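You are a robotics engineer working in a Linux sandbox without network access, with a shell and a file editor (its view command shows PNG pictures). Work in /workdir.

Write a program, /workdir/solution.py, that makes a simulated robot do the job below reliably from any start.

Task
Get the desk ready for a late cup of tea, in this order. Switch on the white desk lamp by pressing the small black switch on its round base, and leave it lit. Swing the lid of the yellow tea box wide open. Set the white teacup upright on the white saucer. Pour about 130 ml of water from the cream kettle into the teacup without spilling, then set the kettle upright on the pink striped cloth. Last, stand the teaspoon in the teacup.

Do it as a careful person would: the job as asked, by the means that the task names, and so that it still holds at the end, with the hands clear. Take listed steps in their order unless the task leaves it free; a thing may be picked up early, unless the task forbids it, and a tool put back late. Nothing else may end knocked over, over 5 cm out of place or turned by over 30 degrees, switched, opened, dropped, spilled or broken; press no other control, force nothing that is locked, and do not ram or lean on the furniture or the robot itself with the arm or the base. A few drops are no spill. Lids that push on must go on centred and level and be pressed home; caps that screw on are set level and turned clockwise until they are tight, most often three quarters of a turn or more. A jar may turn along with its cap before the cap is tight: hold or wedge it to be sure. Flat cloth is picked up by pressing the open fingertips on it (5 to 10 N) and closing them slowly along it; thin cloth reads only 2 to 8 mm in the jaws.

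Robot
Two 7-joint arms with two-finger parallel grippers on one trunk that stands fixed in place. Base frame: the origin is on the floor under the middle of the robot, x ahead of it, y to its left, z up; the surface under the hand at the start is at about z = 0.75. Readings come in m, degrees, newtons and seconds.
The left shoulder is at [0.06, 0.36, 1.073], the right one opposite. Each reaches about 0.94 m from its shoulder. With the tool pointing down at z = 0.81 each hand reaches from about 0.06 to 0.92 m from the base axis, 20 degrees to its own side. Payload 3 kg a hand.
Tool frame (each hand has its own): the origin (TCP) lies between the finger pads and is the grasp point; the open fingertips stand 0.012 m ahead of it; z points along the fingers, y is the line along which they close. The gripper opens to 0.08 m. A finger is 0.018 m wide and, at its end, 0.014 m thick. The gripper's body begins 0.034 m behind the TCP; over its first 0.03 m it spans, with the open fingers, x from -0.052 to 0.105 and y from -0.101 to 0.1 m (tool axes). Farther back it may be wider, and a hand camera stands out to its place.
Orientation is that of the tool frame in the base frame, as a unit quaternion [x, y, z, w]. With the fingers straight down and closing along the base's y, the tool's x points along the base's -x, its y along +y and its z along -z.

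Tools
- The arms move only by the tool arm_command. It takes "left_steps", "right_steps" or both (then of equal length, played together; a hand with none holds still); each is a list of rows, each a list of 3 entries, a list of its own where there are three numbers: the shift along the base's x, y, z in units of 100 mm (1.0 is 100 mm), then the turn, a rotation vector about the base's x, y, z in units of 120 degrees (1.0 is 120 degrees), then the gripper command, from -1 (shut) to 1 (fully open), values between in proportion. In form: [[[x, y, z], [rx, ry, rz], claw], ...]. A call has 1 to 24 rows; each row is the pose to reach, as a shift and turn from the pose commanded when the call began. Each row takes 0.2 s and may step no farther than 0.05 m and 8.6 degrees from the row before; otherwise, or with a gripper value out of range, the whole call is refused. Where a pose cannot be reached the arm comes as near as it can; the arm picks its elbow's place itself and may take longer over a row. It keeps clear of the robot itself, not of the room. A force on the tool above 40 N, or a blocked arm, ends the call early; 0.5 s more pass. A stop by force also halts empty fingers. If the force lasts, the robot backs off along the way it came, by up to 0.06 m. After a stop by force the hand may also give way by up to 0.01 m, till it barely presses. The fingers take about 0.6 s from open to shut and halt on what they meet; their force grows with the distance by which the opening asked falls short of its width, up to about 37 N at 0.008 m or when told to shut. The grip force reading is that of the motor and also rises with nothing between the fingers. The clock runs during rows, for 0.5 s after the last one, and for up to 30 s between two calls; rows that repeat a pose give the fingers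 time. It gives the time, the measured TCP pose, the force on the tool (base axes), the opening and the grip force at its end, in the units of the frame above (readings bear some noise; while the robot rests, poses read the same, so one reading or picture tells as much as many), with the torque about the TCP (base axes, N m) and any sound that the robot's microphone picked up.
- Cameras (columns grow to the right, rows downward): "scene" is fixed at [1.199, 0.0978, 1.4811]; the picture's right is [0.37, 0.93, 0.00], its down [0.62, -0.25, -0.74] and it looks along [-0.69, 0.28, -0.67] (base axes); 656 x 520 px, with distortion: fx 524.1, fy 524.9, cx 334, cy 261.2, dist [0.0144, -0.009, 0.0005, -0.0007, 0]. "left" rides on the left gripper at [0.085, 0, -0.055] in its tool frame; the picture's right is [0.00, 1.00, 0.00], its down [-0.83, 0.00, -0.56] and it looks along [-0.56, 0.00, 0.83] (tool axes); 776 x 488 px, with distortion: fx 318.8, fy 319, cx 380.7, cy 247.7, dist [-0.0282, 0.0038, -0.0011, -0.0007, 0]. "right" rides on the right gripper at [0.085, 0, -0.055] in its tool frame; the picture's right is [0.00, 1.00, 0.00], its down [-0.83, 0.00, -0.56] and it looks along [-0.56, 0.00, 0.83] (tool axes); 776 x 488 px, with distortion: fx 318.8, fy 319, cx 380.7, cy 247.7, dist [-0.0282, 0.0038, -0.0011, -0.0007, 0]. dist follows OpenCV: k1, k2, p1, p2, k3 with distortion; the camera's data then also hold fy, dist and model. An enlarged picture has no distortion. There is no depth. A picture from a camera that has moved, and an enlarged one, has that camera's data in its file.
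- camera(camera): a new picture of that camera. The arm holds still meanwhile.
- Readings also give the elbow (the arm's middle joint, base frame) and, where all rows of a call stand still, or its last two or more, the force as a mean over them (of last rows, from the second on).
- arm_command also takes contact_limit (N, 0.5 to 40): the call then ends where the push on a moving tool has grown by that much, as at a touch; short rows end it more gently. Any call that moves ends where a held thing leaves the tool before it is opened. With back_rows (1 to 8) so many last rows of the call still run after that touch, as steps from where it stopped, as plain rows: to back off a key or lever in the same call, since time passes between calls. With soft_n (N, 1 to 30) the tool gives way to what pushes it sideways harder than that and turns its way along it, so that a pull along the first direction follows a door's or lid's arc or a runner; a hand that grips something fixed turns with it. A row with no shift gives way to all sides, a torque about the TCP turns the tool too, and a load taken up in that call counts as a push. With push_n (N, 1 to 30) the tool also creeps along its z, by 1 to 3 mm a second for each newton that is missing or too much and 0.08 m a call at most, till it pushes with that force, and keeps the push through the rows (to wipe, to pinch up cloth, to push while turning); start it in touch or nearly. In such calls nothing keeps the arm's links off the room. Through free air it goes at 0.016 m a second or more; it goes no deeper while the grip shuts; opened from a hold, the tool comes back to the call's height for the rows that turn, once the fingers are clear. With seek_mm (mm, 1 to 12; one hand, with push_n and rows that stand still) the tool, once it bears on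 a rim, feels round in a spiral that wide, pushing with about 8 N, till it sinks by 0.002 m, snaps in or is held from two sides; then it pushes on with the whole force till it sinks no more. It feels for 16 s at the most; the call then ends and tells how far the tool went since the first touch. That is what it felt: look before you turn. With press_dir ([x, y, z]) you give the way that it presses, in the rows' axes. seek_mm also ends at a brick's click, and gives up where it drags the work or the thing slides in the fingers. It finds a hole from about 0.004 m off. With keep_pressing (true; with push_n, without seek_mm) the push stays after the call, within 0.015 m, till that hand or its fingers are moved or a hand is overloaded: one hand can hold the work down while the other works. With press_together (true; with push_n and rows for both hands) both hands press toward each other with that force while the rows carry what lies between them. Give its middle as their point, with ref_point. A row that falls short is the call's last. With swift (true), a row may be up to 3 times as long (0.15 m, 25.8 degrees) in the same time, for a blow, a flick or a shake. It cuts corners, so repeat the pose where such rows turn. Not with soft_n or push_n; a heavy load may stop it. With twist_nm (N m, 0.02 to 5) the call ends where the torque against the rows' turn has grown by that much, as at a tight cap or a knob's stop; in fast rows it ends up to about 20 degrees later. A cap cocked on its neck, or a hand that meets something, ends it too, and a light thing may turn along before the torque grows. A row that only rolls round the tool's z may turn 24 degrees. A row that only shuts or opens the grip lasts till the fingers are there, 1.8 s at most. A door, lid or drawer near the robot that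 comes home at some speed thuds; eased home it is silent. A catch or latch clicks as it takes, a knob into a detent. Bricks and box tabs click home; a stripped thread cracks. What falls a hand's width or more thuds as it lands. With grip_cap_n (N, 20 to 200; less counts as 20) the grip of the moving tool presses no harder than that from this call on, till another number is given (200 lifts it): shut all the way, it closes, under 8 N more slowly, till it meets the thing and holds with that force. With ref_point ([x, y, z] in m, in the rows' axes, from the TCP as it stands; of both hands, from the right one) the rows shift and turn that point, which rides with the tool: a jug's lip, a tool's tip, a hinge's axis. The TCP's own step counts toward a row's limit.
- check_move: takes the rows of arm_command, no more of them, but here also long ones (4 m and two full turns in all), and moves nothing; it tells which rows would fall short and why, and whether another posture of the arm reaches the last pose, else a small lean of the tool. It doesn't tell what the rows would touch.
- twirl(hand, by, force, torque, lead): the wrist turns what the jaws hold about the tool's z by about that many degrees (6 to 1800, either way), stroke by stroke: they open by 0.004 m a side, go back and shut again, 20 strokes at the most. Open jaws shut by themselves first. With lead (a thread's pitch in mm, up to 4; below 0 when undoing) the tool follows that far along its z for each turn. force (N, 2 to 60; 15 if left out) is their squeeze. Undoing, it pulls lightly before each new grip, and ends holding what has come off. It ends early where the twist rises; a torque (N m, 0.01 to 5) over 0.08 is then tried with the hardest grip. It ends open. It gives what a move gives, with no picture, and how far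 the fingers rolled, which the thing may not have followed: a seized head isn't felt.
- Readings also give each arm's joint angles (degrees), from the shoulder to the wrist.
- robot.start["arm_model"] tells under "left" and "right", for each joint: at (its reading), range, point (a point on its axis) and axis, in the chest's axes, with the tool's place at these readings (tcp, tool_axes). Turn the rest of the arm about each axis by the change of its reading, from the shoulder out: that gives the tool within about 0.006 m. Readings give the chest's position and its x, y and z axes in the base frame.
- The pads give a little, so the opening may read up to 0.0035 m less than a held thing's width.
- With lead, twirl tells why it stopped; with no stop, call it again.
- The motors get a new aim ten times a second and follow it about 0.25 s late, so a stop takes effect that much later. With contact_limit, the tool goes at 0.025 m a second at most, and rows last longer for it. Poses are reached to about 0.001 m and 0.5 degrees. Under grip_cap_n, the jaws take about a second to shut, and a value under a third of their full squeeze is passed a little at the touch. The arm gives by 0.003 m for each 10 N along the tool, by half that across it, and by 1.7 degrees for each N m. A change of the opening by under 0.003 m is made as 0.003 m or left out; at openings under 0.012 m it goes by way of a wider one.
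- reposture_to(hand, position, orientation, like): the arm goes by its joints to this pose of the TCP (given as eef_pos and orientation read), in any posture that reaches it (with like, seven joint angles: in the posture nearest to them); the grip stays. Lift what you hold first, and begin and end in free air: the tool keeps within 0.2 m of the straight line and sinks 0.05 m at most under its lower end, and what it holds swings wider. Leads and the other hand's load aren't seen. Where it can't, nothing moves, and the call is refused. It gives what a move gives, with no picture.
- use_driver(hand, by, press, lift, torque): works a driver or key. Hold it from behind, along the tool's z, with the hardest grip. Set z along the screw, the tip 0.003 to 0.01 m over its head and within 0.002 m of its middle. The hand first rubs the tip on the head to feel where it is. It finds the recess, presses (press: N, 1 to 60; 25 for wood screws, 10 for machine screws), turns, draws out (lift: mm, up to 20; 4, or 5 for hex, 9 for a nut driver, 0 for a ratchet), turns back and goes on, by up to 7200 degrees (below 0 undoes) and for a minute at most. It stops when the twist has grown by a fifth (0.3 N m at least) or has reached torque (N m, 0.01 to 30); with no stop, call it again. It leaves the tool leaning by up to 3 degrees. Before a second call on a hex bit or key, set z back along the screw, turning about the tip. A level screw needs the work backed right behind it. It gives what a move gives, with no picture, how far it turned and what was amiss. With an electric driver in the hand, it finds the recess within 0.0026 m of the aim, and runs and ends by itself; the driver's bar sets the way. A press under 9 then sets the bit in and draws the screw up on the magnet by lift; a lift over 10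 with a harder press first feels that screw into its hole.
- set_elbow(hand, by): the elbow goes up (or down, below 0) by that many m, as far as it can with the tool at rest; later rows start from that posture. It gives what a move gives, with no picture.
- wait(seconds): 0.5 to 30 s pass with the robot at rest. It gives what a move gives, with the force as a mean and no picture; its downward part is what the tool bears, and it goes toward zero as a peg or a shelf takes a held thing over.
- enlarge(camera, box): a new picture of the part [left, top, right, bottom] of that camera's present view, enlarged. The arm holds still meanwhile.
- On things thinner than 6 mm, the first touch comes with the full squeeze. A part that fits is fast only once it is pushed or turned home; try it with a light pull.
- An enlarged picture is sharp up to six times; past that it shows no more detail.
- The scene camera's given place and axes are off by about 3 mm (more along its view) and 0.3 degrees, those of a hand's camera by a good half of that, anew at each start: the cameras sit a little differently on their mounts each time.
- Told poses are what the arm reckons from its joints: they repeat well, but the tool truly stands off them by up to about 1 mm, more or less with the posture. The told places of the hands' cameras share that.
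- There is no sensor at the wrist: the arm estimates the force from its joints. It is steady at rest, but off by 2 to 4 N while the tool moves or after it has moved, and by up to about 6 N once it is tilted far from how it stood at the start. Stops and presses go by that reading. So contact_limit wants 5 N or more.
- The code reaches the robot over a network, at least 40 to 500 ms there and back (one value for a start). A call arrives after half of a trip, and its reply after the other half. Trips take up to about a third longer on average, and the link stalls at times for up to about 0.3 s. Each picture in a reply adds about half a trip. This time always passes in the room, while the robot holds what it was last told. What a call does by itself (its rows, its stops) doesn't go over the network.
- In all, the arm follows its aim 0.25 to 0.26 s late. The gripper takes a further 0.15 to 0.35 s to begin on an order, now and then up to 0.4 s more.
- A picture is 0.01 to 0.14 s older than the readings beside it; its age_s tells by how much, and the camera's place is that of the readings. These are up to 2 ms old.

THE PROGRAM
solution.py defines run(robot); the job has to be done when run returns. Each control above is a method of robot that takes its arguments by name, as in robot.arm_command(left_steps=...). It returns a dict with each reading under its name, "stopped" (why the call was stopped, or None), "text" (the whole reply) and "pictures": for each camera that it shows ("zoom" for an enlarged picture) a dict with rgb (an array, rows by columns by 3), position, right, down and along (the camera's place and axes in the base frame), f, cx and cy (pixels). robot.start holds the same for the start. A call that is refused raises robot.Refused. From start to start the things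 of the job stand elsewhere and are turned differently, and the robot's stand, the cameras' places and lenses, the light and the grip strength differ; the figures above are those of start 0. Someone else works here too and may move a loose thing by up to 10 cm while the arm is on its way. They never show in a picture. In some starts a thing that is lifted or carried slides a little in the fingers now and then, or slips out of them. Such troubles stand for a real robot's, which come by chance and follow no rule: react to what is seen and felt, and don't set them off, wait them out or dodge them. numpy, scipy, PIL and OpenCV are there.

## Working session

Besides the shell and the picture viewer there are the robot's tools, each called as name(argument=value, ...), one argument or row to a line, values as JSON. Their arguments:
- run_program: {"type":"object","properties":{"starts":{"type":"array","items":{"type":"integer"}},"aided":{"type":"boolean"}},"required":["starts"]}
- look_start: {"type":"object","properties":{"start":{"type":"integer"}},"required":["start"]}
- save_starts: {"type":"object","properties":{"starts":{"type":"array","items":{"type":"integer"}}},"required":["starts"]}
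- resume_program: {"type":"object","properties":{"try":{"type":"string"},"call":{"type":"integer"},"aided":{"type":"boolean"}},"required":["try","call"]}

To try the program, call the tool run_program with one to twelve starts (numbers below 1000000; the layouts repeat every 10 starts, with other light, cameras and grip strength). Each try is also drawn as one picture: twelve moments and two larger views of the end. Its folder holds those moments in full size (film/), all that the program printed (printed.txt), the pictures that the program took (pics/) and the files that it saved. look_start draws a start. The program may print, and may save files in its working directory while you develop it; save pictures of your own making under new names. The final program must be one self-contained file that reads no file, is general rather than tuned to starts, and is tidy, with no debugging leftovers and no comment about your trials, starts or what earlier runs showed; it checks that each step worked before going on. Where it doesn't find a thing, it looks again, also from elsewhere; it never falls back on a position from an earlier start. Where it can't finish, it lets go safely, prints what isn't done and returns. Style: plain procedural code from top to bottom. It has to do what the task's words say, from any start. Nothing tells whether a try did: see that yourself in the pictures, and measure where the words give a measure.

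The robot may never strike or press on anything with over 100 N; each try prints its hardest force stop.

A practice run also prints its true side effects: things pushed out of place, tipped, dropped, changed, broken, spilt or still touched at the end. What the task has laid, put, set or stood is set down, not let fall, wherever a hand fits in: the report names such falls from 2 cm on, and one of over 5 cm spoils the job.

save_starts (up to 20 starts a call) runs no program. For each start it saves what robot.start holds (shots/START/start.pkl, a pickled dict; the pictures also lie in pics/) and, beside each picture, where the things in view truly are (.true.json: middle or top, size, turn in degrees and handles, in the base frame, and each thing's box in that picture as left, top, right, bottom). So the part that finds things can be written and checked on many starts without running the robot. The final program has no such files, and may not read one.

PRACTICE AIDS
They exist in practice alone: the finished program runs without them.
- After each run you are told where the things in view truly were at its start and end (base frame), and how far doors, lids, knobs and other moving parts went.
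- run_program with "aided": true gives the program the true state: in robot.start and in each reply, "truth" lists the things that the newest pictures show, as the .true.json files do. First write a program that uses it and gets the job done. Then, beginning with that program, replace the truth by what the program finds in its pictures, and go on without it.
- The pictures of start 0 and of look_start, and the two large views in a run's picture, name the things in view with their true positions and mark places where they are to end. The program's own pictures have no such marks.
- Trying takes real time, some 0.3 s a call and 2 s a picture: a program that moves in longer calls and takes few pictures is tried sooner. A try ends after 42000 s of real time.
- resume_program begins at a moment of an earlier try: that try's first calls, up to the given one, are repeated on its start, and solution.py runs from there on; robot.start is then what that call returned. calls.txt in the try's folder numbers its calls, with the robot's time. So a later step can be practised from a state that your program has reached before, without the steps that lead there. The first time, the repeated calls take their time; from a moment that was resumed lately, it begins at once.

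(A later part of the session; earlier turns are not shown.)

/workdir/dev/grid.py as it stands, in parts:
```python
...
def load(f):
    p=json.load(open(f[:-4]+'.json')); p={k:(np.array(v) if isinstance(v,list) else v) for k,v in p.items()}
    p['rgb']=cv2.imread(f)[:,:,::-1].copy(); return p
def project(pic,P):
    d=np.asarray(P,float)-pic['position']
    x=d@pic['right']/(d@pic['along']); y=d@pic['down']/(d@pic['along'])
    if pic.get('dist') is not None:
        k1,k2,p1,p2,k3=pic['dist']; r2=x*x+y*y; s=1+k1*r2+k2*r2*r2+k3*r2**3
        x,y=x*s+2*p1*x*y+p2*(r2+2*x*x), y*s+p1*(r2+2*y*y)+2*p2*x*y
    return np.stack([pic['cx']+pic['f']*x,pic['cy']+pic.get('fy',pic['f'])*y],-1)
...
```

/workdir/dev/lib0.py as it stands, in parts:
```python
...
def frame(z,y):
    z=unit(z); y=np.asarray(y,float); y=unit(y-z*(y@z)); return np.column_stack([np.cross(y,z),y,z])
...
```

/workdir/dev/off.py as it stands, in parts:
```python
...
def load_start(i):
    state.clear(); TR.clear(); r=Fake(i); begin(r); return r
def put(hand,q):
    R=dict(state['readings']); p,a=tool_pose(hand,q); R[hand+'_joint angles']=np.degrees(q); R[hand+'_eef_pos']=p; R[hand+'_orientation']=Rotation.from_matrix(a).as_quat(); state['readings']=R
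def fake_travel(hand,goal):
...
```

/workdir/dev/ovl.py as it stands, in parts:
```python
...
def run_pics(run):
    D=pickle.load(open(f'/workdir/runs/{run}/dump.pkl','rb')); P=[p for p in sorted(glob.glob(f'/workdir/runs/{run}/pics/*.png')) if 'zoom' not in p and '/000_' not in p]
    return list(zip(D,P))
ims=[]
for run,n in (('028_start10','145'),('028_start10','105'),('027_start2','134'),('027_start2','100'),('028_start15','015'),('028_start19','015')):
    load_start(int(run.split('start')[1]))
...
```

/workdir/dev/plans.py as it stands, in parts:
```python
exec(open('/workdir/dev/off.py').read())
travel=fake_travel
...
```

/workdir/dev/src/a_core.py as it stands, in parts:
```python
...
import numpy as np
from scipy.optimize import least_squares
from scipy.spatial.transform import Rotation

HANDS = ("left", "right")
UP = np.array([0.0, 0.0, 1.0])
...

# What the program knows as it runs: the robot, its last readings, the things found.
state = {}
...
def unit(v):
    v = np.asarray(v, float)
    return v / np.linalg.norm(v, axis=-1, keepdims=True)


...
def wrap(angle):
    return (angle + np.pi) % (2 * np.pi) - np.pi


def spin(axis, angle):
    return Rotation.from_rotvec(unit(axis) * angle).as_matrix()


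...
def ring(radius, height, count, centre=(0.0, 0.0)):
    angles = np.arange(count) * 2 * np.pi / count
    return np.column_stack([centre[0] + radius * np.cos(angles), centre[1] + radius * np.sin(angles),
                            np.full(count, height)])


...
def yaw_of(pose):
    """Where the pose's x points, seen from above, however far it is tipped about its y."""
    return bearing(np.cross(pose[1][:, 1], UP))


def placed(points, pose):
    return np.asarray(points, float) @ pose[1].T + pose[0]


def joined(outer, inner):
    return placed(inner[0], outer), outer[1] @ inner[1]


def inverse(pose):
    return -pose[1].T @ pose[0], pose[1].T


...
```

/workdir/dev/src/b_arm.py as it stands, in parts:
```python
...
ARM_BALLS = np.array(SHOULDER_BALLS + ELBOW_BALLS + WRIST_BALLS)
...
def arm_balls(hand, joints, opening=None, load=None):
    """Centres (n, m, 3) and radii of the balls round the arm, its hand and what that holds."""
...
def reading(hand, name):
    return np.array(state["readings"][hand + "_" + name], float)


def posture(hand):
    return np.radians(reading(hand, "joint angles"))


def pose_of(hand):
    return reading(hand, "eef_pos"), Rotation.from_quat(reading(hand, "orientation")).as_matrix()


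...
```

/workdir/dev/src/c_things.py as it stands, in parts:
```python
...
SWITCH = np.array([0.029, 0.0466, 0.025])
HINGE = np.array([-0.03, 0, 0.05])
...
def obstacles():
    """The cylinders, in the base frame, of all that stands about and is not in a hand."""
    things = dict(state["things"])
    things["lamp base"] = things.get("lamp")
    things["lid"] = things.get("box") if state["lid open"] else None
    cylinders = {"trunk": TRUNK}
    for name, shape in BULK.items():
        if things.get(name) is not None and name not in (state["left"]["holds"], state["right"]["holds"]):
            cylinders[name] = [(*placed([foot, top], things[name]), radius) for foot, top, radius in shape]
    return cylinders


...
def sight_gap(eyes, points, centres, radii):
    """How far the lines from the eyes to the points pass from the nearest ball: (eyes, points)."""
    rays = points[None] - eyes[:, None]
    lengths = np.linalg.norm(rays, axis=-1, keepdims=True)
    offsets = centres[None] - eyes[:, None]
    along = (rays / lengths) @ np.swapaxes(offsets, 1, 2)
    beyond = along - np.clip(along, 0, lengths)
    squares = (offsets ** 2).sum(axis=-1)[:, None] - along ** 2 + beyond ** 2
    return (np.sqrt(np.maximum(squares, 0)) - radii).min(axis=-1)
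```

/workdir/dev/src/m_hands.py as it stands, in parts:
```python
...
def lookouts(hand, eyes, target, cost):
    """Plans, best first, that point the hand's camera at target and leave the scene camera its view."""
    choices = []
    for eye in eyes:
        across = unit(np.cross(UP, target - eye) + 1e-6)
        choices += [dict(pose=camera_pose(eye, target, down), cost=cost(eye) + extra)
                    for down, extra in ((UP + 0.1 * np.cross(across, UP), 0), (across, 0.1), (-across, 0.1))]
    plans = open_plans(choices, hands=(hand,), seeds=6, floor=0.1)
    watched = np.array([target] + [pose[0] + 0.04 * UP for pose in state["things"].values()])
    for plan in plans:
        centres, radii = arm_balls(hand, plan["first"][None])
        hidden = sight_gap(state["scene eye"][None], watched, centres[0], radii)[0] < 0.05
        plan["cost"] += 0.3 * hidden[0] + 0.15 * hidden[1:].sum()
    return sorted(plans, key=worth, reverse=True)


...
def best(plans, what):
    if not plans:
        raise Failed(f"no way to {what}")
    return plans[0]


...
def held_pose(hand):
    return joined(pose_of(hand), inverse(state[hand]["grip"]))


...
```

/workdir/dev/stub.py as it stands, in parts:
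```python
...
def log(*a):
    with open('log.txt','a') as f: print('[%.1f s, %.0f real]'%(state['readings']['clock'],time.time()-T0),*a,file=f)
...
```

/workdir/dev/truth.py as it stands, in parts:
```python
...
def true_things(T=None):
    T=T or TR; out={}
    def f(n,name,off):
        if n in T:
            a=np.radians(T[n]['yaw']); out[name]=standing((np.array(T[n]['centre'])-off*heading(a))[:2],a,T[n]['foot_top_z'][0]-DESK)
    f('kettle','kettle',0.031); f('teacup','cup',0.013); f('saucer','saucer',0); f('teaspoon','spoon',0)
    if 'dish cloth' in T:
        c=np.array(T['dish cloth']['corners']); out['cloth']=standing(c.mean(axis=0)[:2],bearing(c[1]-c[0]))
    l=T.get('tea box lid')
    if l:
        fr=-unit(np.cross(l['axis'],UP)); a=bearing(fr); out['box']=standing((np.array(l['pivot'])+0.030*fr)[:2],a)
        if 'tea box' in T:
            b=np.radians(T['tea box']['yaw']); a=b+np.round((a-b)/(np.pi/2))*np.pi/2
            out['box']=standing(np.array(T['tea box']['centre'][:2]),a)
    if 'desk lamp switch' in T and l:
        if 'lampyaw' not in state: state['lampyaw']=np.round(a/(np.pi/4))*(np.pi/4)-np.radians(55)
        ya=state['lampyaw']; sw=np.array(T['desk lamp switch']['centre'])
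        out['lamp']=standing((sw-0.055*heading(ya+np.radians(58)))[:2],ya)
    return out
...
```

View /workdir/view/a.png

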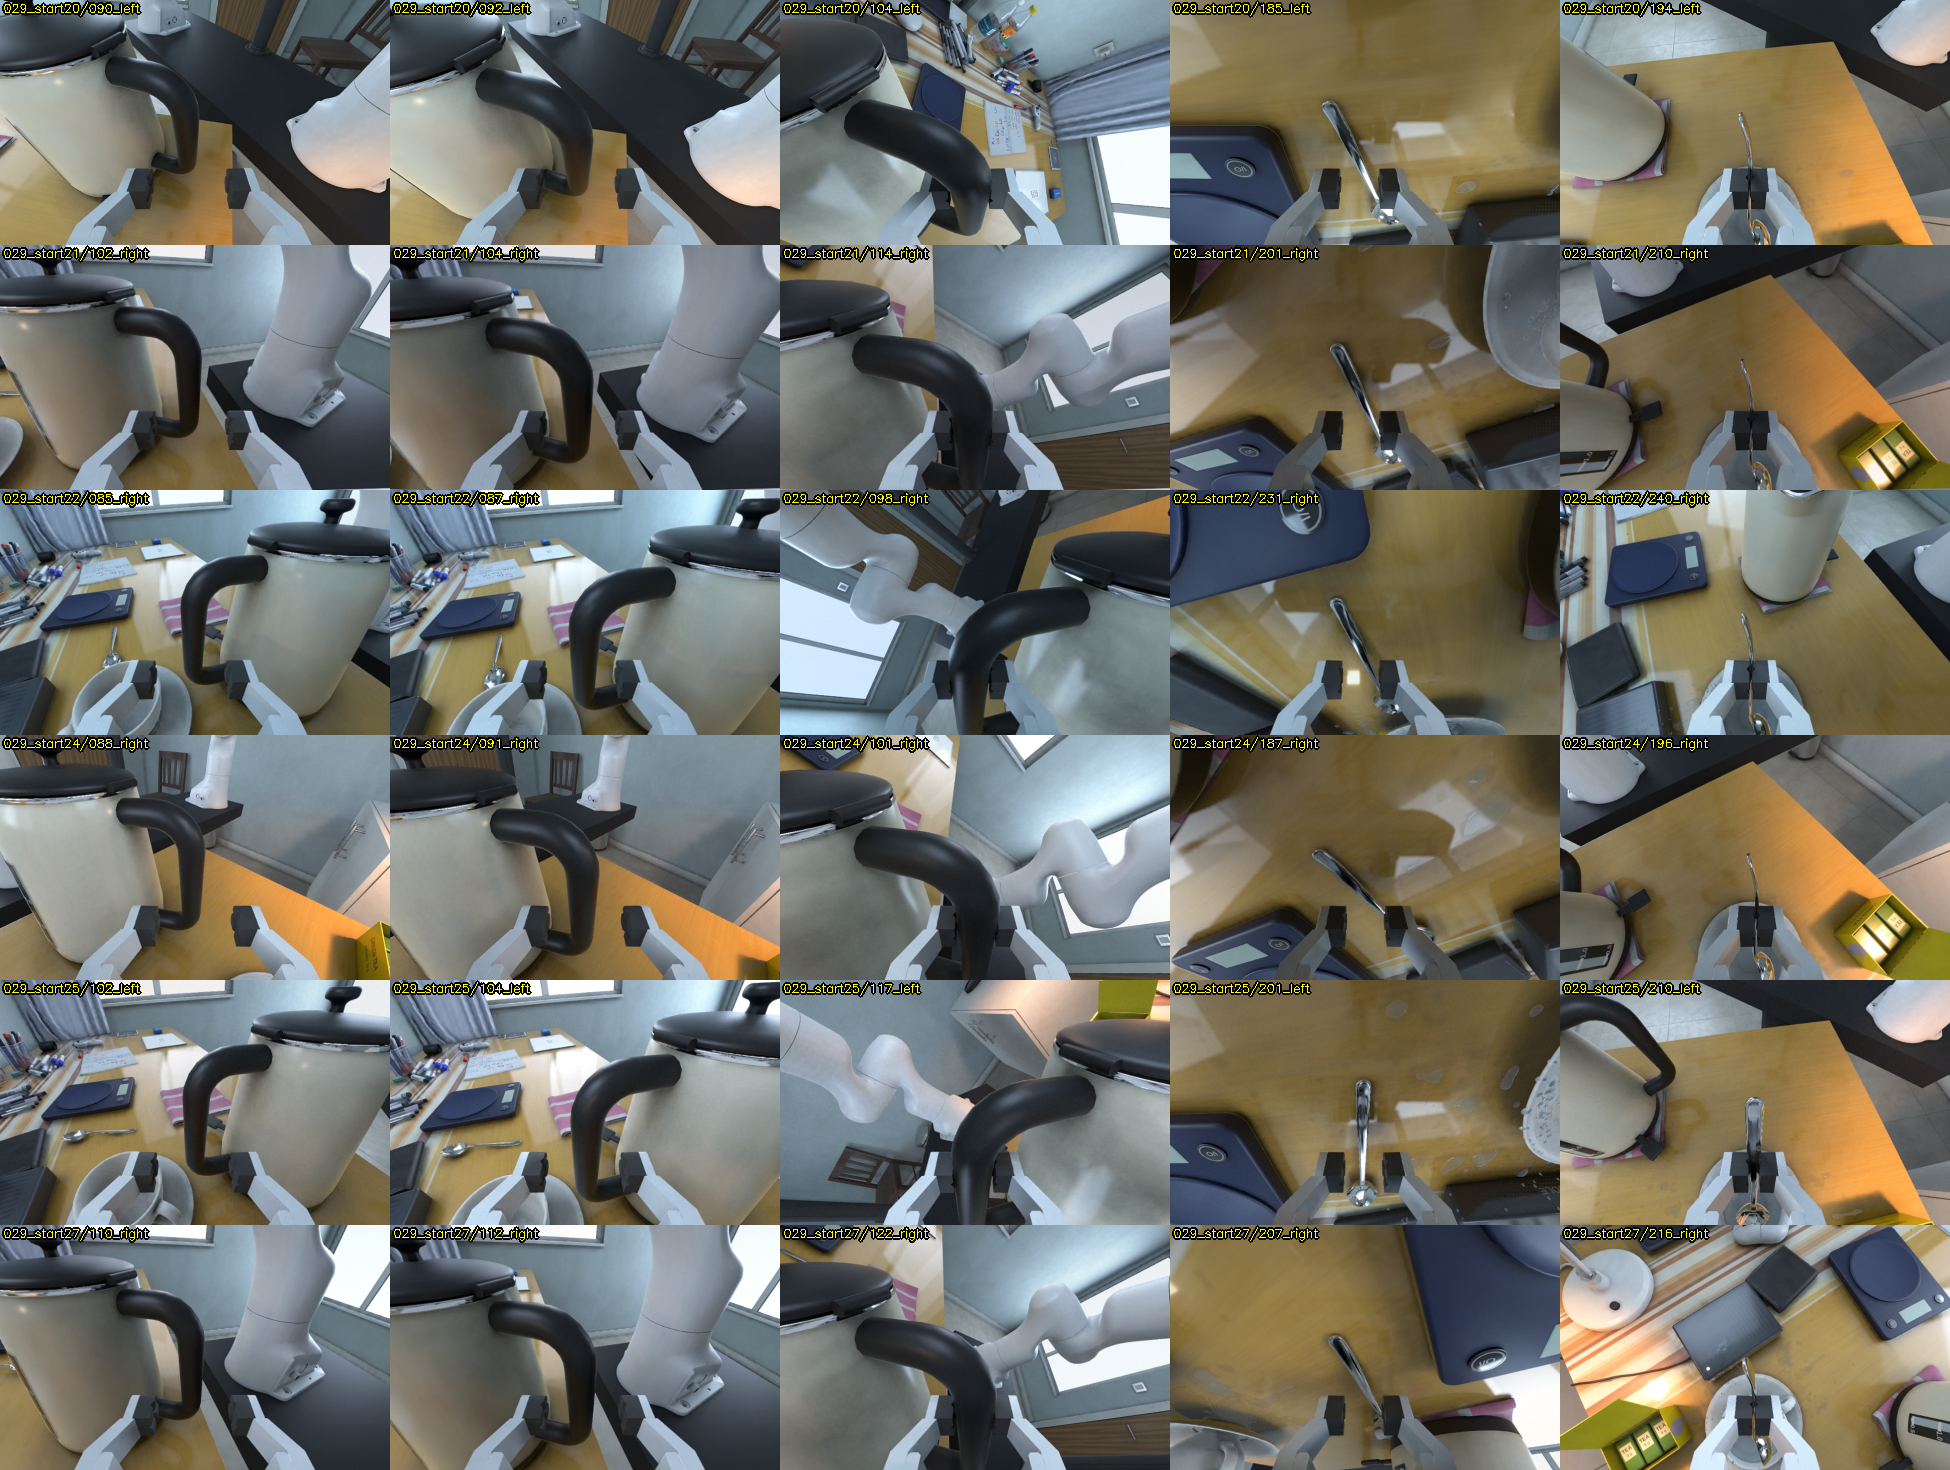

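```bash
cd /workdir
cat > dev/src/d_shapes.py <<'E'


# ---------------------------------------------------------------- how the things look

def part(colour, points, stress=1.0):
    """A convex piece of a thing, given by points on it (mm). Stress is how much it counts in a picture."""
    points = np.asarray(points, float) / 1000
    hull = ConvexHull(points)
    face, corner = np.nonzero(hull.neighbors > np.arange(len(hull.simplices))[:, None])
    faces = np.column_stack([face, hull.neighbors[face, corner]])
    middle = (points.min(axis=0) + points.max(axis=0)) / 2
    return {"colour": colour, "stress": stress, "planes": hull.equations, "triangles": points[hull.simplices], "faces": faces,
            "edges": points[hull.simplices[face[:, None], (corner[:, None] + [1, 2]) % 3]],
            "sharp": hull.equations[faces, :3].prod(axis=1).sum(axis=1) < 0.45,
            "middle": middle, "size": np.linalg.norm(points - middle, axis=1).max()}


def lathe(profile, centre=(0, 0), count=36):
    return np.vstack([ring(radius, height, count, centre) for radius, height in profile])


def block(xs, ys, zs):
    return np.array(list(product(xs, ys, zs)), float)


def tube(colour, way, radius, width=None, stress=1.0):
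    """A bent rod along these points of the x-z plane."""
    ball = lathe([(np.cos(a), np.sin(a)) for a in np.radians([-75, -45, -15, 15, 45, 75])], count=12)
    ball *= 1.02 * np.array([radius, width or radius, radius])
    return [part(colour, np.vstack([ball + [a[0], 0, a[1]], ball + [b[0], 0, b[1]]]), stress) for a, b in zip(way, way[1:])]


def box_shape(opened):
    def lid(points):
        return (points - 1000 * HINGE) @ spin([0, 1, 0], -opened).T + 1000 * HINGE

    return [part("yellow", block((-30, 30), (-46, 46), (0, 49))), part("yellow", lid(block((-29, 32.5), (-46, 46), (49.5, 50.5)))),
            part("pale", lid(block((-25, 29), (-41, 41), (50, 51))), 1.5), part("pale", lid(block((-21, -2), (-36, 36), (50, 51.5))), 1.5)]


SHAPES = {
    "kettle": [part("cream", lathe([(78, 12), (70.5, 100), (61, 191)])), part("dark", lathe([(78, 0), (78.5, 12)])),
               part(None, lathe([(62, 190), (62, 196)]), 0.5),
               part("dark", np.maximum(lathe([(60, 197), (60, 201), (45, 206), (20, 209)]), [-44, -99, 0]), 2),
               part("dark", lathe([(9, 217), (13, 221), (13, 225), (9, 228)], (-15, 0), 16)),
               part("cream", [(-79, 0, 196), (-53, 28, 196), (-53, -28, 196), (-63, 0, 165)], 0.5),
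               part("dark", [(x, -r, z) for x in (-10, 10) for z, out in ((45, 76.5), (140, 68)) for r in (out, out - 5)]),
               part("dark", block((98, 125), (-13, 13), (18, 25)) @ spin(UP, np.radians(-60)).T),
               *tube("dark", [(68, 181), (98, 181), (114, 174), (123, 158), (129, 75), (124, 55), (108, 43), (80, 38)], 11.5, stress=2)],
    "cup": [part("pale", lathe([(21, 0), (29, 10), (36, 20), (40, 30), (42, 45), (43, 61)])), part("pale", lathe([(40, 61), (40, 62)]), 0.7),
            *tube("pale", [(43, 50), (54, 52), (63, 47), (65, 38), (60, 27), (49, 20), (38, 18)], 3.5, 5, stress=1.5)],
    "saucer": [part("pale", lathe([(35, 0), (60, 9), (75, 18), (75, 20)]))],
    "lamp": [part("pale", lathe([(85, 0), (85, 11), (81, 17), (72, 19)])), part("dark", lathe([(7.5, 19), (7.5, 25)], 1000 * SWITCH[:2], 16), 12)],
    "box": box_shape(0),
    "cloth": [part("pink", block((-75, 75), (-75, 75), (1, 5)))],
    "spoon": [part("steel", [(x, side * y, z + up) for x, y, z in piece for side in (-1, 1) for up in (-0.7, 0.7)])
              for piece in ([(-69, 1.5, 1), (-66, 3.5, 1), (-60, 4, 1.5), (-30, 3.3, 5)], [(-31, 3.3, 5), (1, 1.9, 11)],
                            [(0, 1.9, 11), (15, 1.7, 13), (27, 2.2, 11)])]
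             + [part("steel", lathe([(5, 1), (11, 5), (14.3, 10)], count=20) * [1.58, 1, 1] + [47, 0, 0])],
}
# The height of each thing's most telling outline, and the turn after which that outline repeats.
TOPS = {"kettle": (0.2, 0), "cup": (0.061, 0), "saucer": (0.02, 0), "lamp": (0.017, 0), "box": (0.05, 180), "cloth": (0.005, 90),
        "spoon": (0.007, 360)}
# A finger whose pad faces -y, and the hand's body, in the tool frame.
FINGER = [part(None, block((-10, 10), (-1, 16), (-7, 14))),
          part(None, np.vstack([block((-11, 11), (0, 18), (-4, -3)), block((-13, 13), (9, 31), (-40, -20))]))]
PALM = [part(None, block((-34, 34), (-105, 105), (-90, -33)))]

# Colours as their middle and spread in: log brightness, log red over green, log blue over green.
COLOURS = {"pale": ((5.0, -0.05, 0.05), (1.0, 0.3, 0.3)), "cream": ((4.9, -0.02, -0.1), (1.0, 0.25, 0.25)),
           "dark": ((3.5, -0.05, 0.05), (0.8, 0.3, 0.3)), "yellow": ((4.5, 0.0, -1.2), (1.2, 0.2, 0.5)),
           "pink": ((4.8, 0.3, 0.25), (1.0, 0.25, 0.2)), "steel": ((4.6, -0.05, 0.05), (2.0, 0.3, 0.3)),
           "wood": ((4.6, 0.17, -0.6), (1.2, 0.2, 0.4))}
E
cat > dev/src/e_sight.py <<'E'


# ---------------------------------------------------------------- matching shapes to pictures

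# A view is a picture with its camera's data, the robot's bulk at that moment and maps, at several
# scales, of where the picture has edges of each direction and each of the colours.
DIRECTIONS = 12
LEVELS = 5


def tones_of(rgb, blur=0.8):
    red, green, blue = cv2.split(np.log(cv2.GaussianBlur(rgb.astype(np.float32), (0, 0), blur) + 12))
    return np.dstack([(red + green + blue) / 3, red - green, blue - green])


def edge_maps(tones):
    slopes = np.array([cv2.Sobel(tones, cv2.CV_32F, *order) for order in ((1, 0), (0, 1))]) * np.float32([1, 1.5, 1.2]) / 8
    dx, dy = np.take_along_axis(slopes, (slopes ** 2).sum(axis=0).argmax(axis=2)[None, ..., None], axis=3)[..., 0]
    steep = np.hypot(dx, dy)
    thin = cv2.Canny(np.int16(dx * 5000), np.int16(dy * 5000), 35, 70, L2gradient=True) > 0
    off = wrap(2 * (np.arctan2(dx, -dy)[thin, None] - np.arange(DIRECTIONS) * np.pi / DIRECTIONS)) / 2
    maps = np.zeros((*steep.shape, DIRECTIONS), np.float32)
    maps[thin] = (steep / (steep + 0.02))[thin, None] * np.clip(1.3 - np.abs(off) / 0.3, 0, 1)
    return maps


def view_of(picture, camera):
    tones = tones_of(picture["rgb"])
    edges, levels = edge_maps(tones), []
    colours = np.dstack([1 / (1 + (((tones - np.float32(middle)) / np.float32(spread)) ** 2).sum(axis=2) ** 2)
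                         for middle, spread in COLOURS.values()])
    for level in range(LEVELS):
        lines = (cv2.GaussianBlur(edges, (0, 0), 1) - cv2.GaussianBlur(edges, (0, 0), 3)) * 4.5 * 2 ** level
        levels.append(np.dstack([np.minimum(lines, 1), colours]).transpose(2, 0, 1).copy())
        edges, colours = cv2.pyrDown(edges), cv2.pyrDown(colours)
    balls, solids = [], []
    for hand in HANDS:
        centres, radii = arm_balls(hand, posture(hand)[None], reading(hand, "width"), np.zeros((0, 4)))
        balls.append(np.column_stack([centres[0], radii])[:len(ARM_BALLS) if hand == camera else None])
        if hand == camera:
            solids = [(PALM, pose_of(hand))] + [
                (FINGER, joined(pose_of(hand), (np.array([0, side * reading(hand, "width") / 2, 0]), np.diag([side, side, 1.0]))))
                for side in (-1, 1)]
    return {"eye": np.array(picture["position"]), "axes": np.column_stack([picture[key] for key in ("right", "down", "along")]),
            "focal": np.array([picture["f"], picture.get("fy") or picture["f"]]), "middle": np.array([picture["cx"], picture["cy"]]),
            "dist": (0,) * 5 if picture.get("dist") is None else picture["dist"], "size": np.array(tones.shape[1::-1]),
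            "tones": tones, "levels": levels, "balls": np.vstack(balls), "solids": solids, "camera": camera}


def pixels(view, points):
    local = (points - view["eye"]) @ view["axes"]
    depth = np.maximum(local[..., 2], 1e-3)
    x, y = np.clip(local[..., 0] / depth, -2, 2), np.clip(local[..., 1] / depth, -2, 2)
    k1, k2, p1, p2, k3 = view["dist"]
    r2 = x * x + y * y
    scale = 1 + r2 * (k1 + r2 * (k2 + r2 * k3))
    bent = np.stack([x * scale + 2 * p1 * x * y + p2 * (r2 + 2 * x * x), y * scale + p1 * (r2 + 2 * y * y) + 2 * p2 * x * y], axis=-1)
    return bent * view["focal"] + view["middle"]


def in_frame(view, points):
    spots = pixels(view, points)
    return ((spots > 3) & (spots < view["size"] - 4)).all(axis=-1)


def direction_of(view, points, tangents):
    step = pixels(view, points + 0.001 * tangents) - pixels(view, points)
    return np.round(np.arctan2(step[..., 1], step[..., 0]) * DIRECTIONS / np.pi).astype(int) % DIRECTIONS


def look_up(view, level, points, channels):
    """The values of a view's maps at points (n, m, 3)."""
    maps = view["levels"][level]
    spots = np.clip(pixels(view, points) / 2 ** level, 0, np.array(maps.shape[:0:-1]) - 1)
    spots[..., 1] += channels * maps.shape[1]
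    return cv2.remap(maps.reshape(-1, maps.shape[2]), spots.astype(np.float32), None, cv2.INTER_LINEAR)


def behind(parts, eye, points, owners=None):
    """Which points the parts hide from the eye; owners names the part that each point lies on."""
    hidden = np.zeros(len(points), bool)
    gaps = sight_gap(eye[None], points, np.array([piece["middle"] for piece in parts]), np.array([piece["size"] for piece in parts]))[0]
    for number, piece in enumerate(parts):
        close = np.flatnonzero((gaps[:, number] < 0.001) & (number != owners) & ~hidden)
        if len(close):
            normals, offsets = piece["planes"][:, :3], piece["planes"][:, 3] - 0.0003
            start, end = points[close] @ normals.T + offsets, normals @ eye + offsets
            crossing = start / (start - end + 1e-12)
            hidden[close] = (np.where(end < start, crossing, 0).max(axis=1).clip(0)
                             < np.where(end < start, 1, crossing).min(axis=1).clip(None, 1))
    return hidden


def in_sight(view, points, but=()):
    """Which points are in the picture, and hidden neither by the robot nor by a thing that is not named."""
    seen = in_frame(view, points) & (sight_gap(view["eye"][None], points, view["balls"][:, :3], view["balls"][:, 3]).min(axis=-1)[0] > 0)
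    others = [(SHAPES[name], pose) for name, pose in whereabouts().items() if name not in but and name in ("kettle", "cup", "box")]
    for parts, pose in view["solids"] + others:
        seen[seen] = ~behind(parts, placed(view["eye"], inverse(pose)), placed(points[seen], inverse(pose)))
    return seen


def spread_over(sizes, count):
    """Evenly spaced samples of pieces of these sizes: the piece of each, and how far into it that lies."""
    ends = np.cumsum(sizes)
    at = (np.arange(count) + 0.5) / count * ends[-1]
    which = np.searchsorted(ends, at)
    return which, (ends[which] - at) / sizes[which]


def outline(parts, eye, count=300):
    """What an eye sees of a shape: points, the edges' tangents, the faces' colours (edges have -1) and weights."""
    edges, faces = [], []
    for number, piece in enumerate(parts):
        facing = piece["planes"] @ np.r_[eye, 1]
        shown = (facing[piece["faces"]] > 0).sum(axis=1)
        ends = piece["edges"][(shown == 1) | ((shown == 2) & piece["sharp"])]
        edges.append((ends, np.linalg.norm(ends[:, 1] - ends[:, 0], axis=1) * piece["stress"], np.full(len(ends), number)))
        if piece["colour"]:
            corners = piece["triangles"][facing > 0]
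            area = np.linalg.norm(np.cross(corners[:, 1] - corners[:, 0], corners[:, 2] - corners[:, 0]), axis=1)
            area *= facing[facing > 0] / np.linalg.norm(eye - corners[:, 0], axis=1) * piece["stress"] ** 1.5
            faces.append((corners, area, np.full(len(area), number)))
    ends, lengths, edge_owners = (np.concatenate(column) for column in zip(*edges))
    corners, areas, face_owners = (np.concatenate(column) for column in zip(*faces))
    edge, along = spread_over(lengths, count)
    face, depth = spread_over(areas, count // 2)
    a, b = np.sqrt(depth)[:, None], (np.arange(len(face)) * 0.618 % 1)[:, None]
    points = np.vstack([ends[edge, 0] + along[:, None] * (ends[edge, 1] - ends[edge, 0]),
                        (1 - a) * corners[face, 0] + a * ((1 - b) * corners[face, 1] + b * corners[face, 2])])
    tangents = np.vstack([unit(ends[edge, 1] - ends[edge, 0]), np.zeros((len(face), 3))])
    colours = np.r_[np.full(count, -1), [list(COLOURS).index(parts[number]["colour"]) for number in face_owners[face]]]
    seen = ~behind(parts, eye, points, np.r_[edge_owners[edge], face_owners[face]])
    return points[seen], tangents[seen], colours[seen]


def expected(view, name, pose, count=300):
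    """Points of the thing, in its own frame, that the view should show, their maps and the share of it that they make."""
    points, tangents, colours = outline(SHAPES[name], placed(view["eye"], inverse(pose)), count)
    there = placed(points, pose)
    channels = np.where(colours < 0, direction_of(view, there, tangents @ pose[1].T), DIRECTIONS + colours)
    seen = in_sight(view, there, but=(name,))
    return points[seen], channels[seen], seen.mean()


def level_for(view, pose, distance):
    """The scale of maps at which this distance, at that pose, is a pixel or so."""
    reach = max(0.1, np.linalg.norm(pose[0] - view["eye"]))
    return int(np.clip(np.round(np.log2(distance * view["focal"][0] / reach)), 0, LEVELS - 1))


def varied(pose, changes, pivot):
    """The pose shifted and turned about its pivot by rows of six changes, in its own axes."""
    turns = Rotation.from_rotvec(changes[:, 3:]).as_matrix()
    return placed(changes[:, :3] + pivot - turns @ pivot, pose), pose[1] @ turns


def fit(views, name, pose, spread, pivot=np.zeros(3), rounds=9, tries=160):
    """The pose, within about spread of the given one, at which the thing matches the views best."""
    middle, cloud = np.zeros(6), np.diag(spread)
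    for number in range(rounds):
        if number % 4 == 0:
            samples = [expected(view, name, tuple(x[0] for x in varied(pose, middle[None], pivot))) for view in views]
        changes = middle + state["random"].normal(size=(tries, len(cloud))) @ cloud
        places, axes = varied(pose, changes, pivot)
        scores = -0.004 * ((changes / np.maximum(spread, 1e-9)) ** 2).sum(axis=1)
        for view, (points, channels, share) in zip(views, samples):
            if len(points) > 8:
                there = points @ np.swapaxes(axes, 1, 2) + places[:, None]
                wander = np.median(pixels(view, there[:20]).std(axis=0).max(axis=1))
                level = int(np.clip(np.round(np.log2(0.4 * wander + 1e-6)), 0, LEVELS - 1))
                scores += look_up(view, level, there, channels).mean(axis=1) * np.sqrt(share)
        elite = changes[np.argsort(-scores)[:tries // 8]]
        middle = np.average(elite, axis=0, weights=np.log((len(elite) + 1) / np.arange(1, len(elite) + 1)))
        cloud = np.linalg.qr(np.vstack([(elite - middle) / np.sqrt(len(elite)), 0.35 * cloud]), mode="r")
    return tuple(x[0] for x in varied(pose, middle[None], pivot))


def likeness(view, name, pose, level=0, count=300):
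    """How well the view shows the thing's edges and its colours at this pose, and the share of it in sight."""
    points, channels, share = expected(view, name, pose, count)
    edges = channels < DIRECTIONS
    if edges.sum() < 10 or (~edges).sum() < 3:
        return 0.0, 0.0, 0.0
    values = look_up(view, level, placed(points, pose)[None], channels)[0]
    return float(values[edges].mean()), float(values[~edges].mean()), share


def whereabouts():
    return {**state["things"], **{state[hand]["holds"]: held_pose(hand) for hand in HANDS if state[hand]["holds"]}}
E
python3 - <<'E'
import re
p='/workdir/dev/src/c_things.py'; s=open(p).read()
s=s.replace('''pass from the nearest ball: (eyes, points).''','''pass from the balls: (eyes, points, balls).''').replace("    return (np.sqrt(np.maximum(squares, 0)) - radii).min(axis=-1)","    return np.sqrt(np.maximum(squares, 0)) - radii")
open(p,'w').write(s)
p='/workdir/dev/src/m_hands.py'; s=open(p).read()
s=s.replace("centres[0], radii)[0] < 0.05","centres[0], radii)[0].min(axis=1) < 0.05"); open(p,'w').write(s)
p='/workdir/dev/src/a_core.py'; s=open(p).read()
s=s.replace("from scipy.optimize import least_squares\n","from scipy.spatial import ConvexHull\n"); open(p,'w').write(s)
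E
cat > dev/pv.py <<'E'
exec(open('/workdir/dev/off.py').read())
from grid import load
import time
def run_pics(run):
    D=pickle.load(open(f'/workdir/runs/{run}/dump.pkl','rb')); P=[p for p in sorted(glob.glob(f'/workdir/runs/{run}/pics/*.png')) if 'zoom' not in p and '/000_' not in p]
    return list(zip(D,P))
RUNS=['027_start2']+['028_start%d'%i for i in (10,11,13,14,15,16,17,18,19)]+['029_start%d'%i for i in range(20,30)]
def enter(d):
    """set the state to that of a dump entry; gives the true things"""
    R=dict(state['readings'])
    for h in HANDS:
        a=d['arms'][h]; R[h+'_joint angles']=np.degrees(a['q']); R[h+'_eef_pos']=a['pose'][0]; R[h+'_orientation']=Rotation.from_matrix(a['pose'][1]).as_quat(); R[h+'_width']=a['width']
        state[h].update(holds=a['holds'],grip=a['grip'],opening=a['width'])
    state['readings']=R; T=true_things(d['truth']); state['things']=dict(T)
    SHAPES['box']=box_shape(np.radians(d['truth']['tea box lid']['now'])); state['lid open']=d['lid']
    return T
def draw(im,view,name,pose,s=1,col=(0,0,255),count=900,probes=False):
    p,c,sh=expected(view,name,pose,count)
    for q,k in zip((pixels(view,placed(p,pose))+0.5)*s-0.5,c):
        if k<DIRECTIONS: cv2.circle(im,tuple(np.round(q*8).astype(int)),5,col,-1,cv2.LINE_AA,3)
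        elif probes: cv2.circle(im,tuple(np.round(q).astype(int)),0,(0,255,0),-1)
def crop(pic,view,items,size=380,pad=1.25,label=''):
    s=3; im=cv2.resize(pic['rgb'][:,:,::-1],None,fx=s,fy=s,interpolation=cv2.INTER_CUBIC); name,pose=items[0][:2]
    q=pixels(view,placed(outline(SHAPES[name],placed(view['eye'],inverse(pose)))[0],pose)); q=np.clip(q,0,view['size'])
    c=(q.min(0)+q.max(0))/2; r=max((q.max(0)-q.min(0)).max()/2*pad,20); k=size/(2*r)
    M=np.array([[k,0,size/2-k*c[0]],[0,k,size/2-k*c[1]]]); im=cv2.warpAffine(pic['rgb'][:,:,::-1].copy(),M,(size,size),flags=cv2.INTER_CUBIC)
    for it,col in zip(items,((0,0,255),(0,255,0),(255,0,0))):
        p,ch,sh=expected(view,it[0],it[1],500)
        for x in pixels(view,placed(p[ch<DIRECTIONS],it[1]))*k+M[:,2]: cv2.circle(im,tuple(np.round(x*8).astype(int).tolist()),4,col,-1,cv2.LINE_AA,3)
    cv2.putText(im,label,(3,12),0,0.4,(0,0,0),3); cv2.putText(im,label,(3,12),0,0.4,(0,255,255),1)
    return im
def sheet(ims,cols,out='view/a.png'):
    ims=ims+[np.zeros_like(ims[0])]*(-len(ims)%cols); cv2.imwrite('/workdir/'+out,np.vstack([np.hstack(ims[i:i+cols]) for i in range(0,len(ims),cols)]))
def err(p,t): return np.r_[1000*(p[0]-t[0])[:2],np.degrees(wrap(yaw_of(p)-yaw_of(t)))]
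E
cat > /tmp/t.py <<'E'
exec(open('/workdir/dev/pv.py').read())
ims=[]
for run,tag,k,name in [('029_start21','close kettle',-3,'kettle'),('029_start22','close kettle',-2,'kettle'),('029_start25','home',0,'kettle'),('029_start21','home',2,'kettle'),
   ('029_start21','close cup',0,'cup'),('029_start24','close cup',1,'cup'),('029_start24','close saucer',0,'saucer'),('029_start24','close lamp',0,'lamp'),
   ('029_start24','close box',0,'box'),('029_start24','lid angle',0,'box'),('029_start25','close spoon',-2,'spoon'),('029_start21','home',0,'cloth')]:
    load_start(int(run.split('start')[1])); d,p=[x for x in run_pics(run) if x[0]['tag']==tag][k]; T=enter(d); pic=load(p)
    t0=time.time(); v=view_of(pic,d['cam']); t1=time.time()
    f=fit([v],name,T[name],np.array([.004,.004,0,0,0,.05])); t2=time.time()
    print(name,err(f,T[name]).round(1),np.round(likeness(v,name,f),2),'%.2f %.2f'%(t1-t0,t2-t1))
    ims.append(crop(pic,v,[(name,f)],480,1.1))
sheet(ims,4)
E
python3 /tmp/t.py
```

```text
kettle [ 2.  -3.3  0.1] [0.22 0.71 0.74] 0.32 0.04
kettle [-1.2 -3.1  1.4] [0.12 0.69 0.7 ] 0.26 0.03
kettle [-0.2 -0.6 -0.4] [0.3  0.65 1.  ] 0.18 0.05
kettle [ 0.8 -4.   0.8] [0.31 0.81 1.  ] 0.23 0.04
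cup [ 1.1 -3.  -0.9] [0.25 0.89 1.  ] 0.21 0.04
cup [-4.9 -0.7 -0.4] [0.14 0.92 0.88] 0.21 0.03
saucer [-0.3 -2.2 -0.2] [0.56 0.99 0.65] 0.22 0.04
lamp [-0.6 -4.2 -1.8] [0.42 0.81 0.97] 0.20 0.06
box [-1.1  2.8  0.2] [0.46 0.75 1.  ] 0.21 0.04
box [-3.   0.3  1. ] [0.3  0.58 0.88] 0.22 0.03
spoon [ 2.2  3.3 -0.5] [0.35 0.97 1.  ] 0.20 0.05
cloth [ 3.2 -1.3 -0.1] [0.76 0.76 1.  ] 0.17 0.05
```

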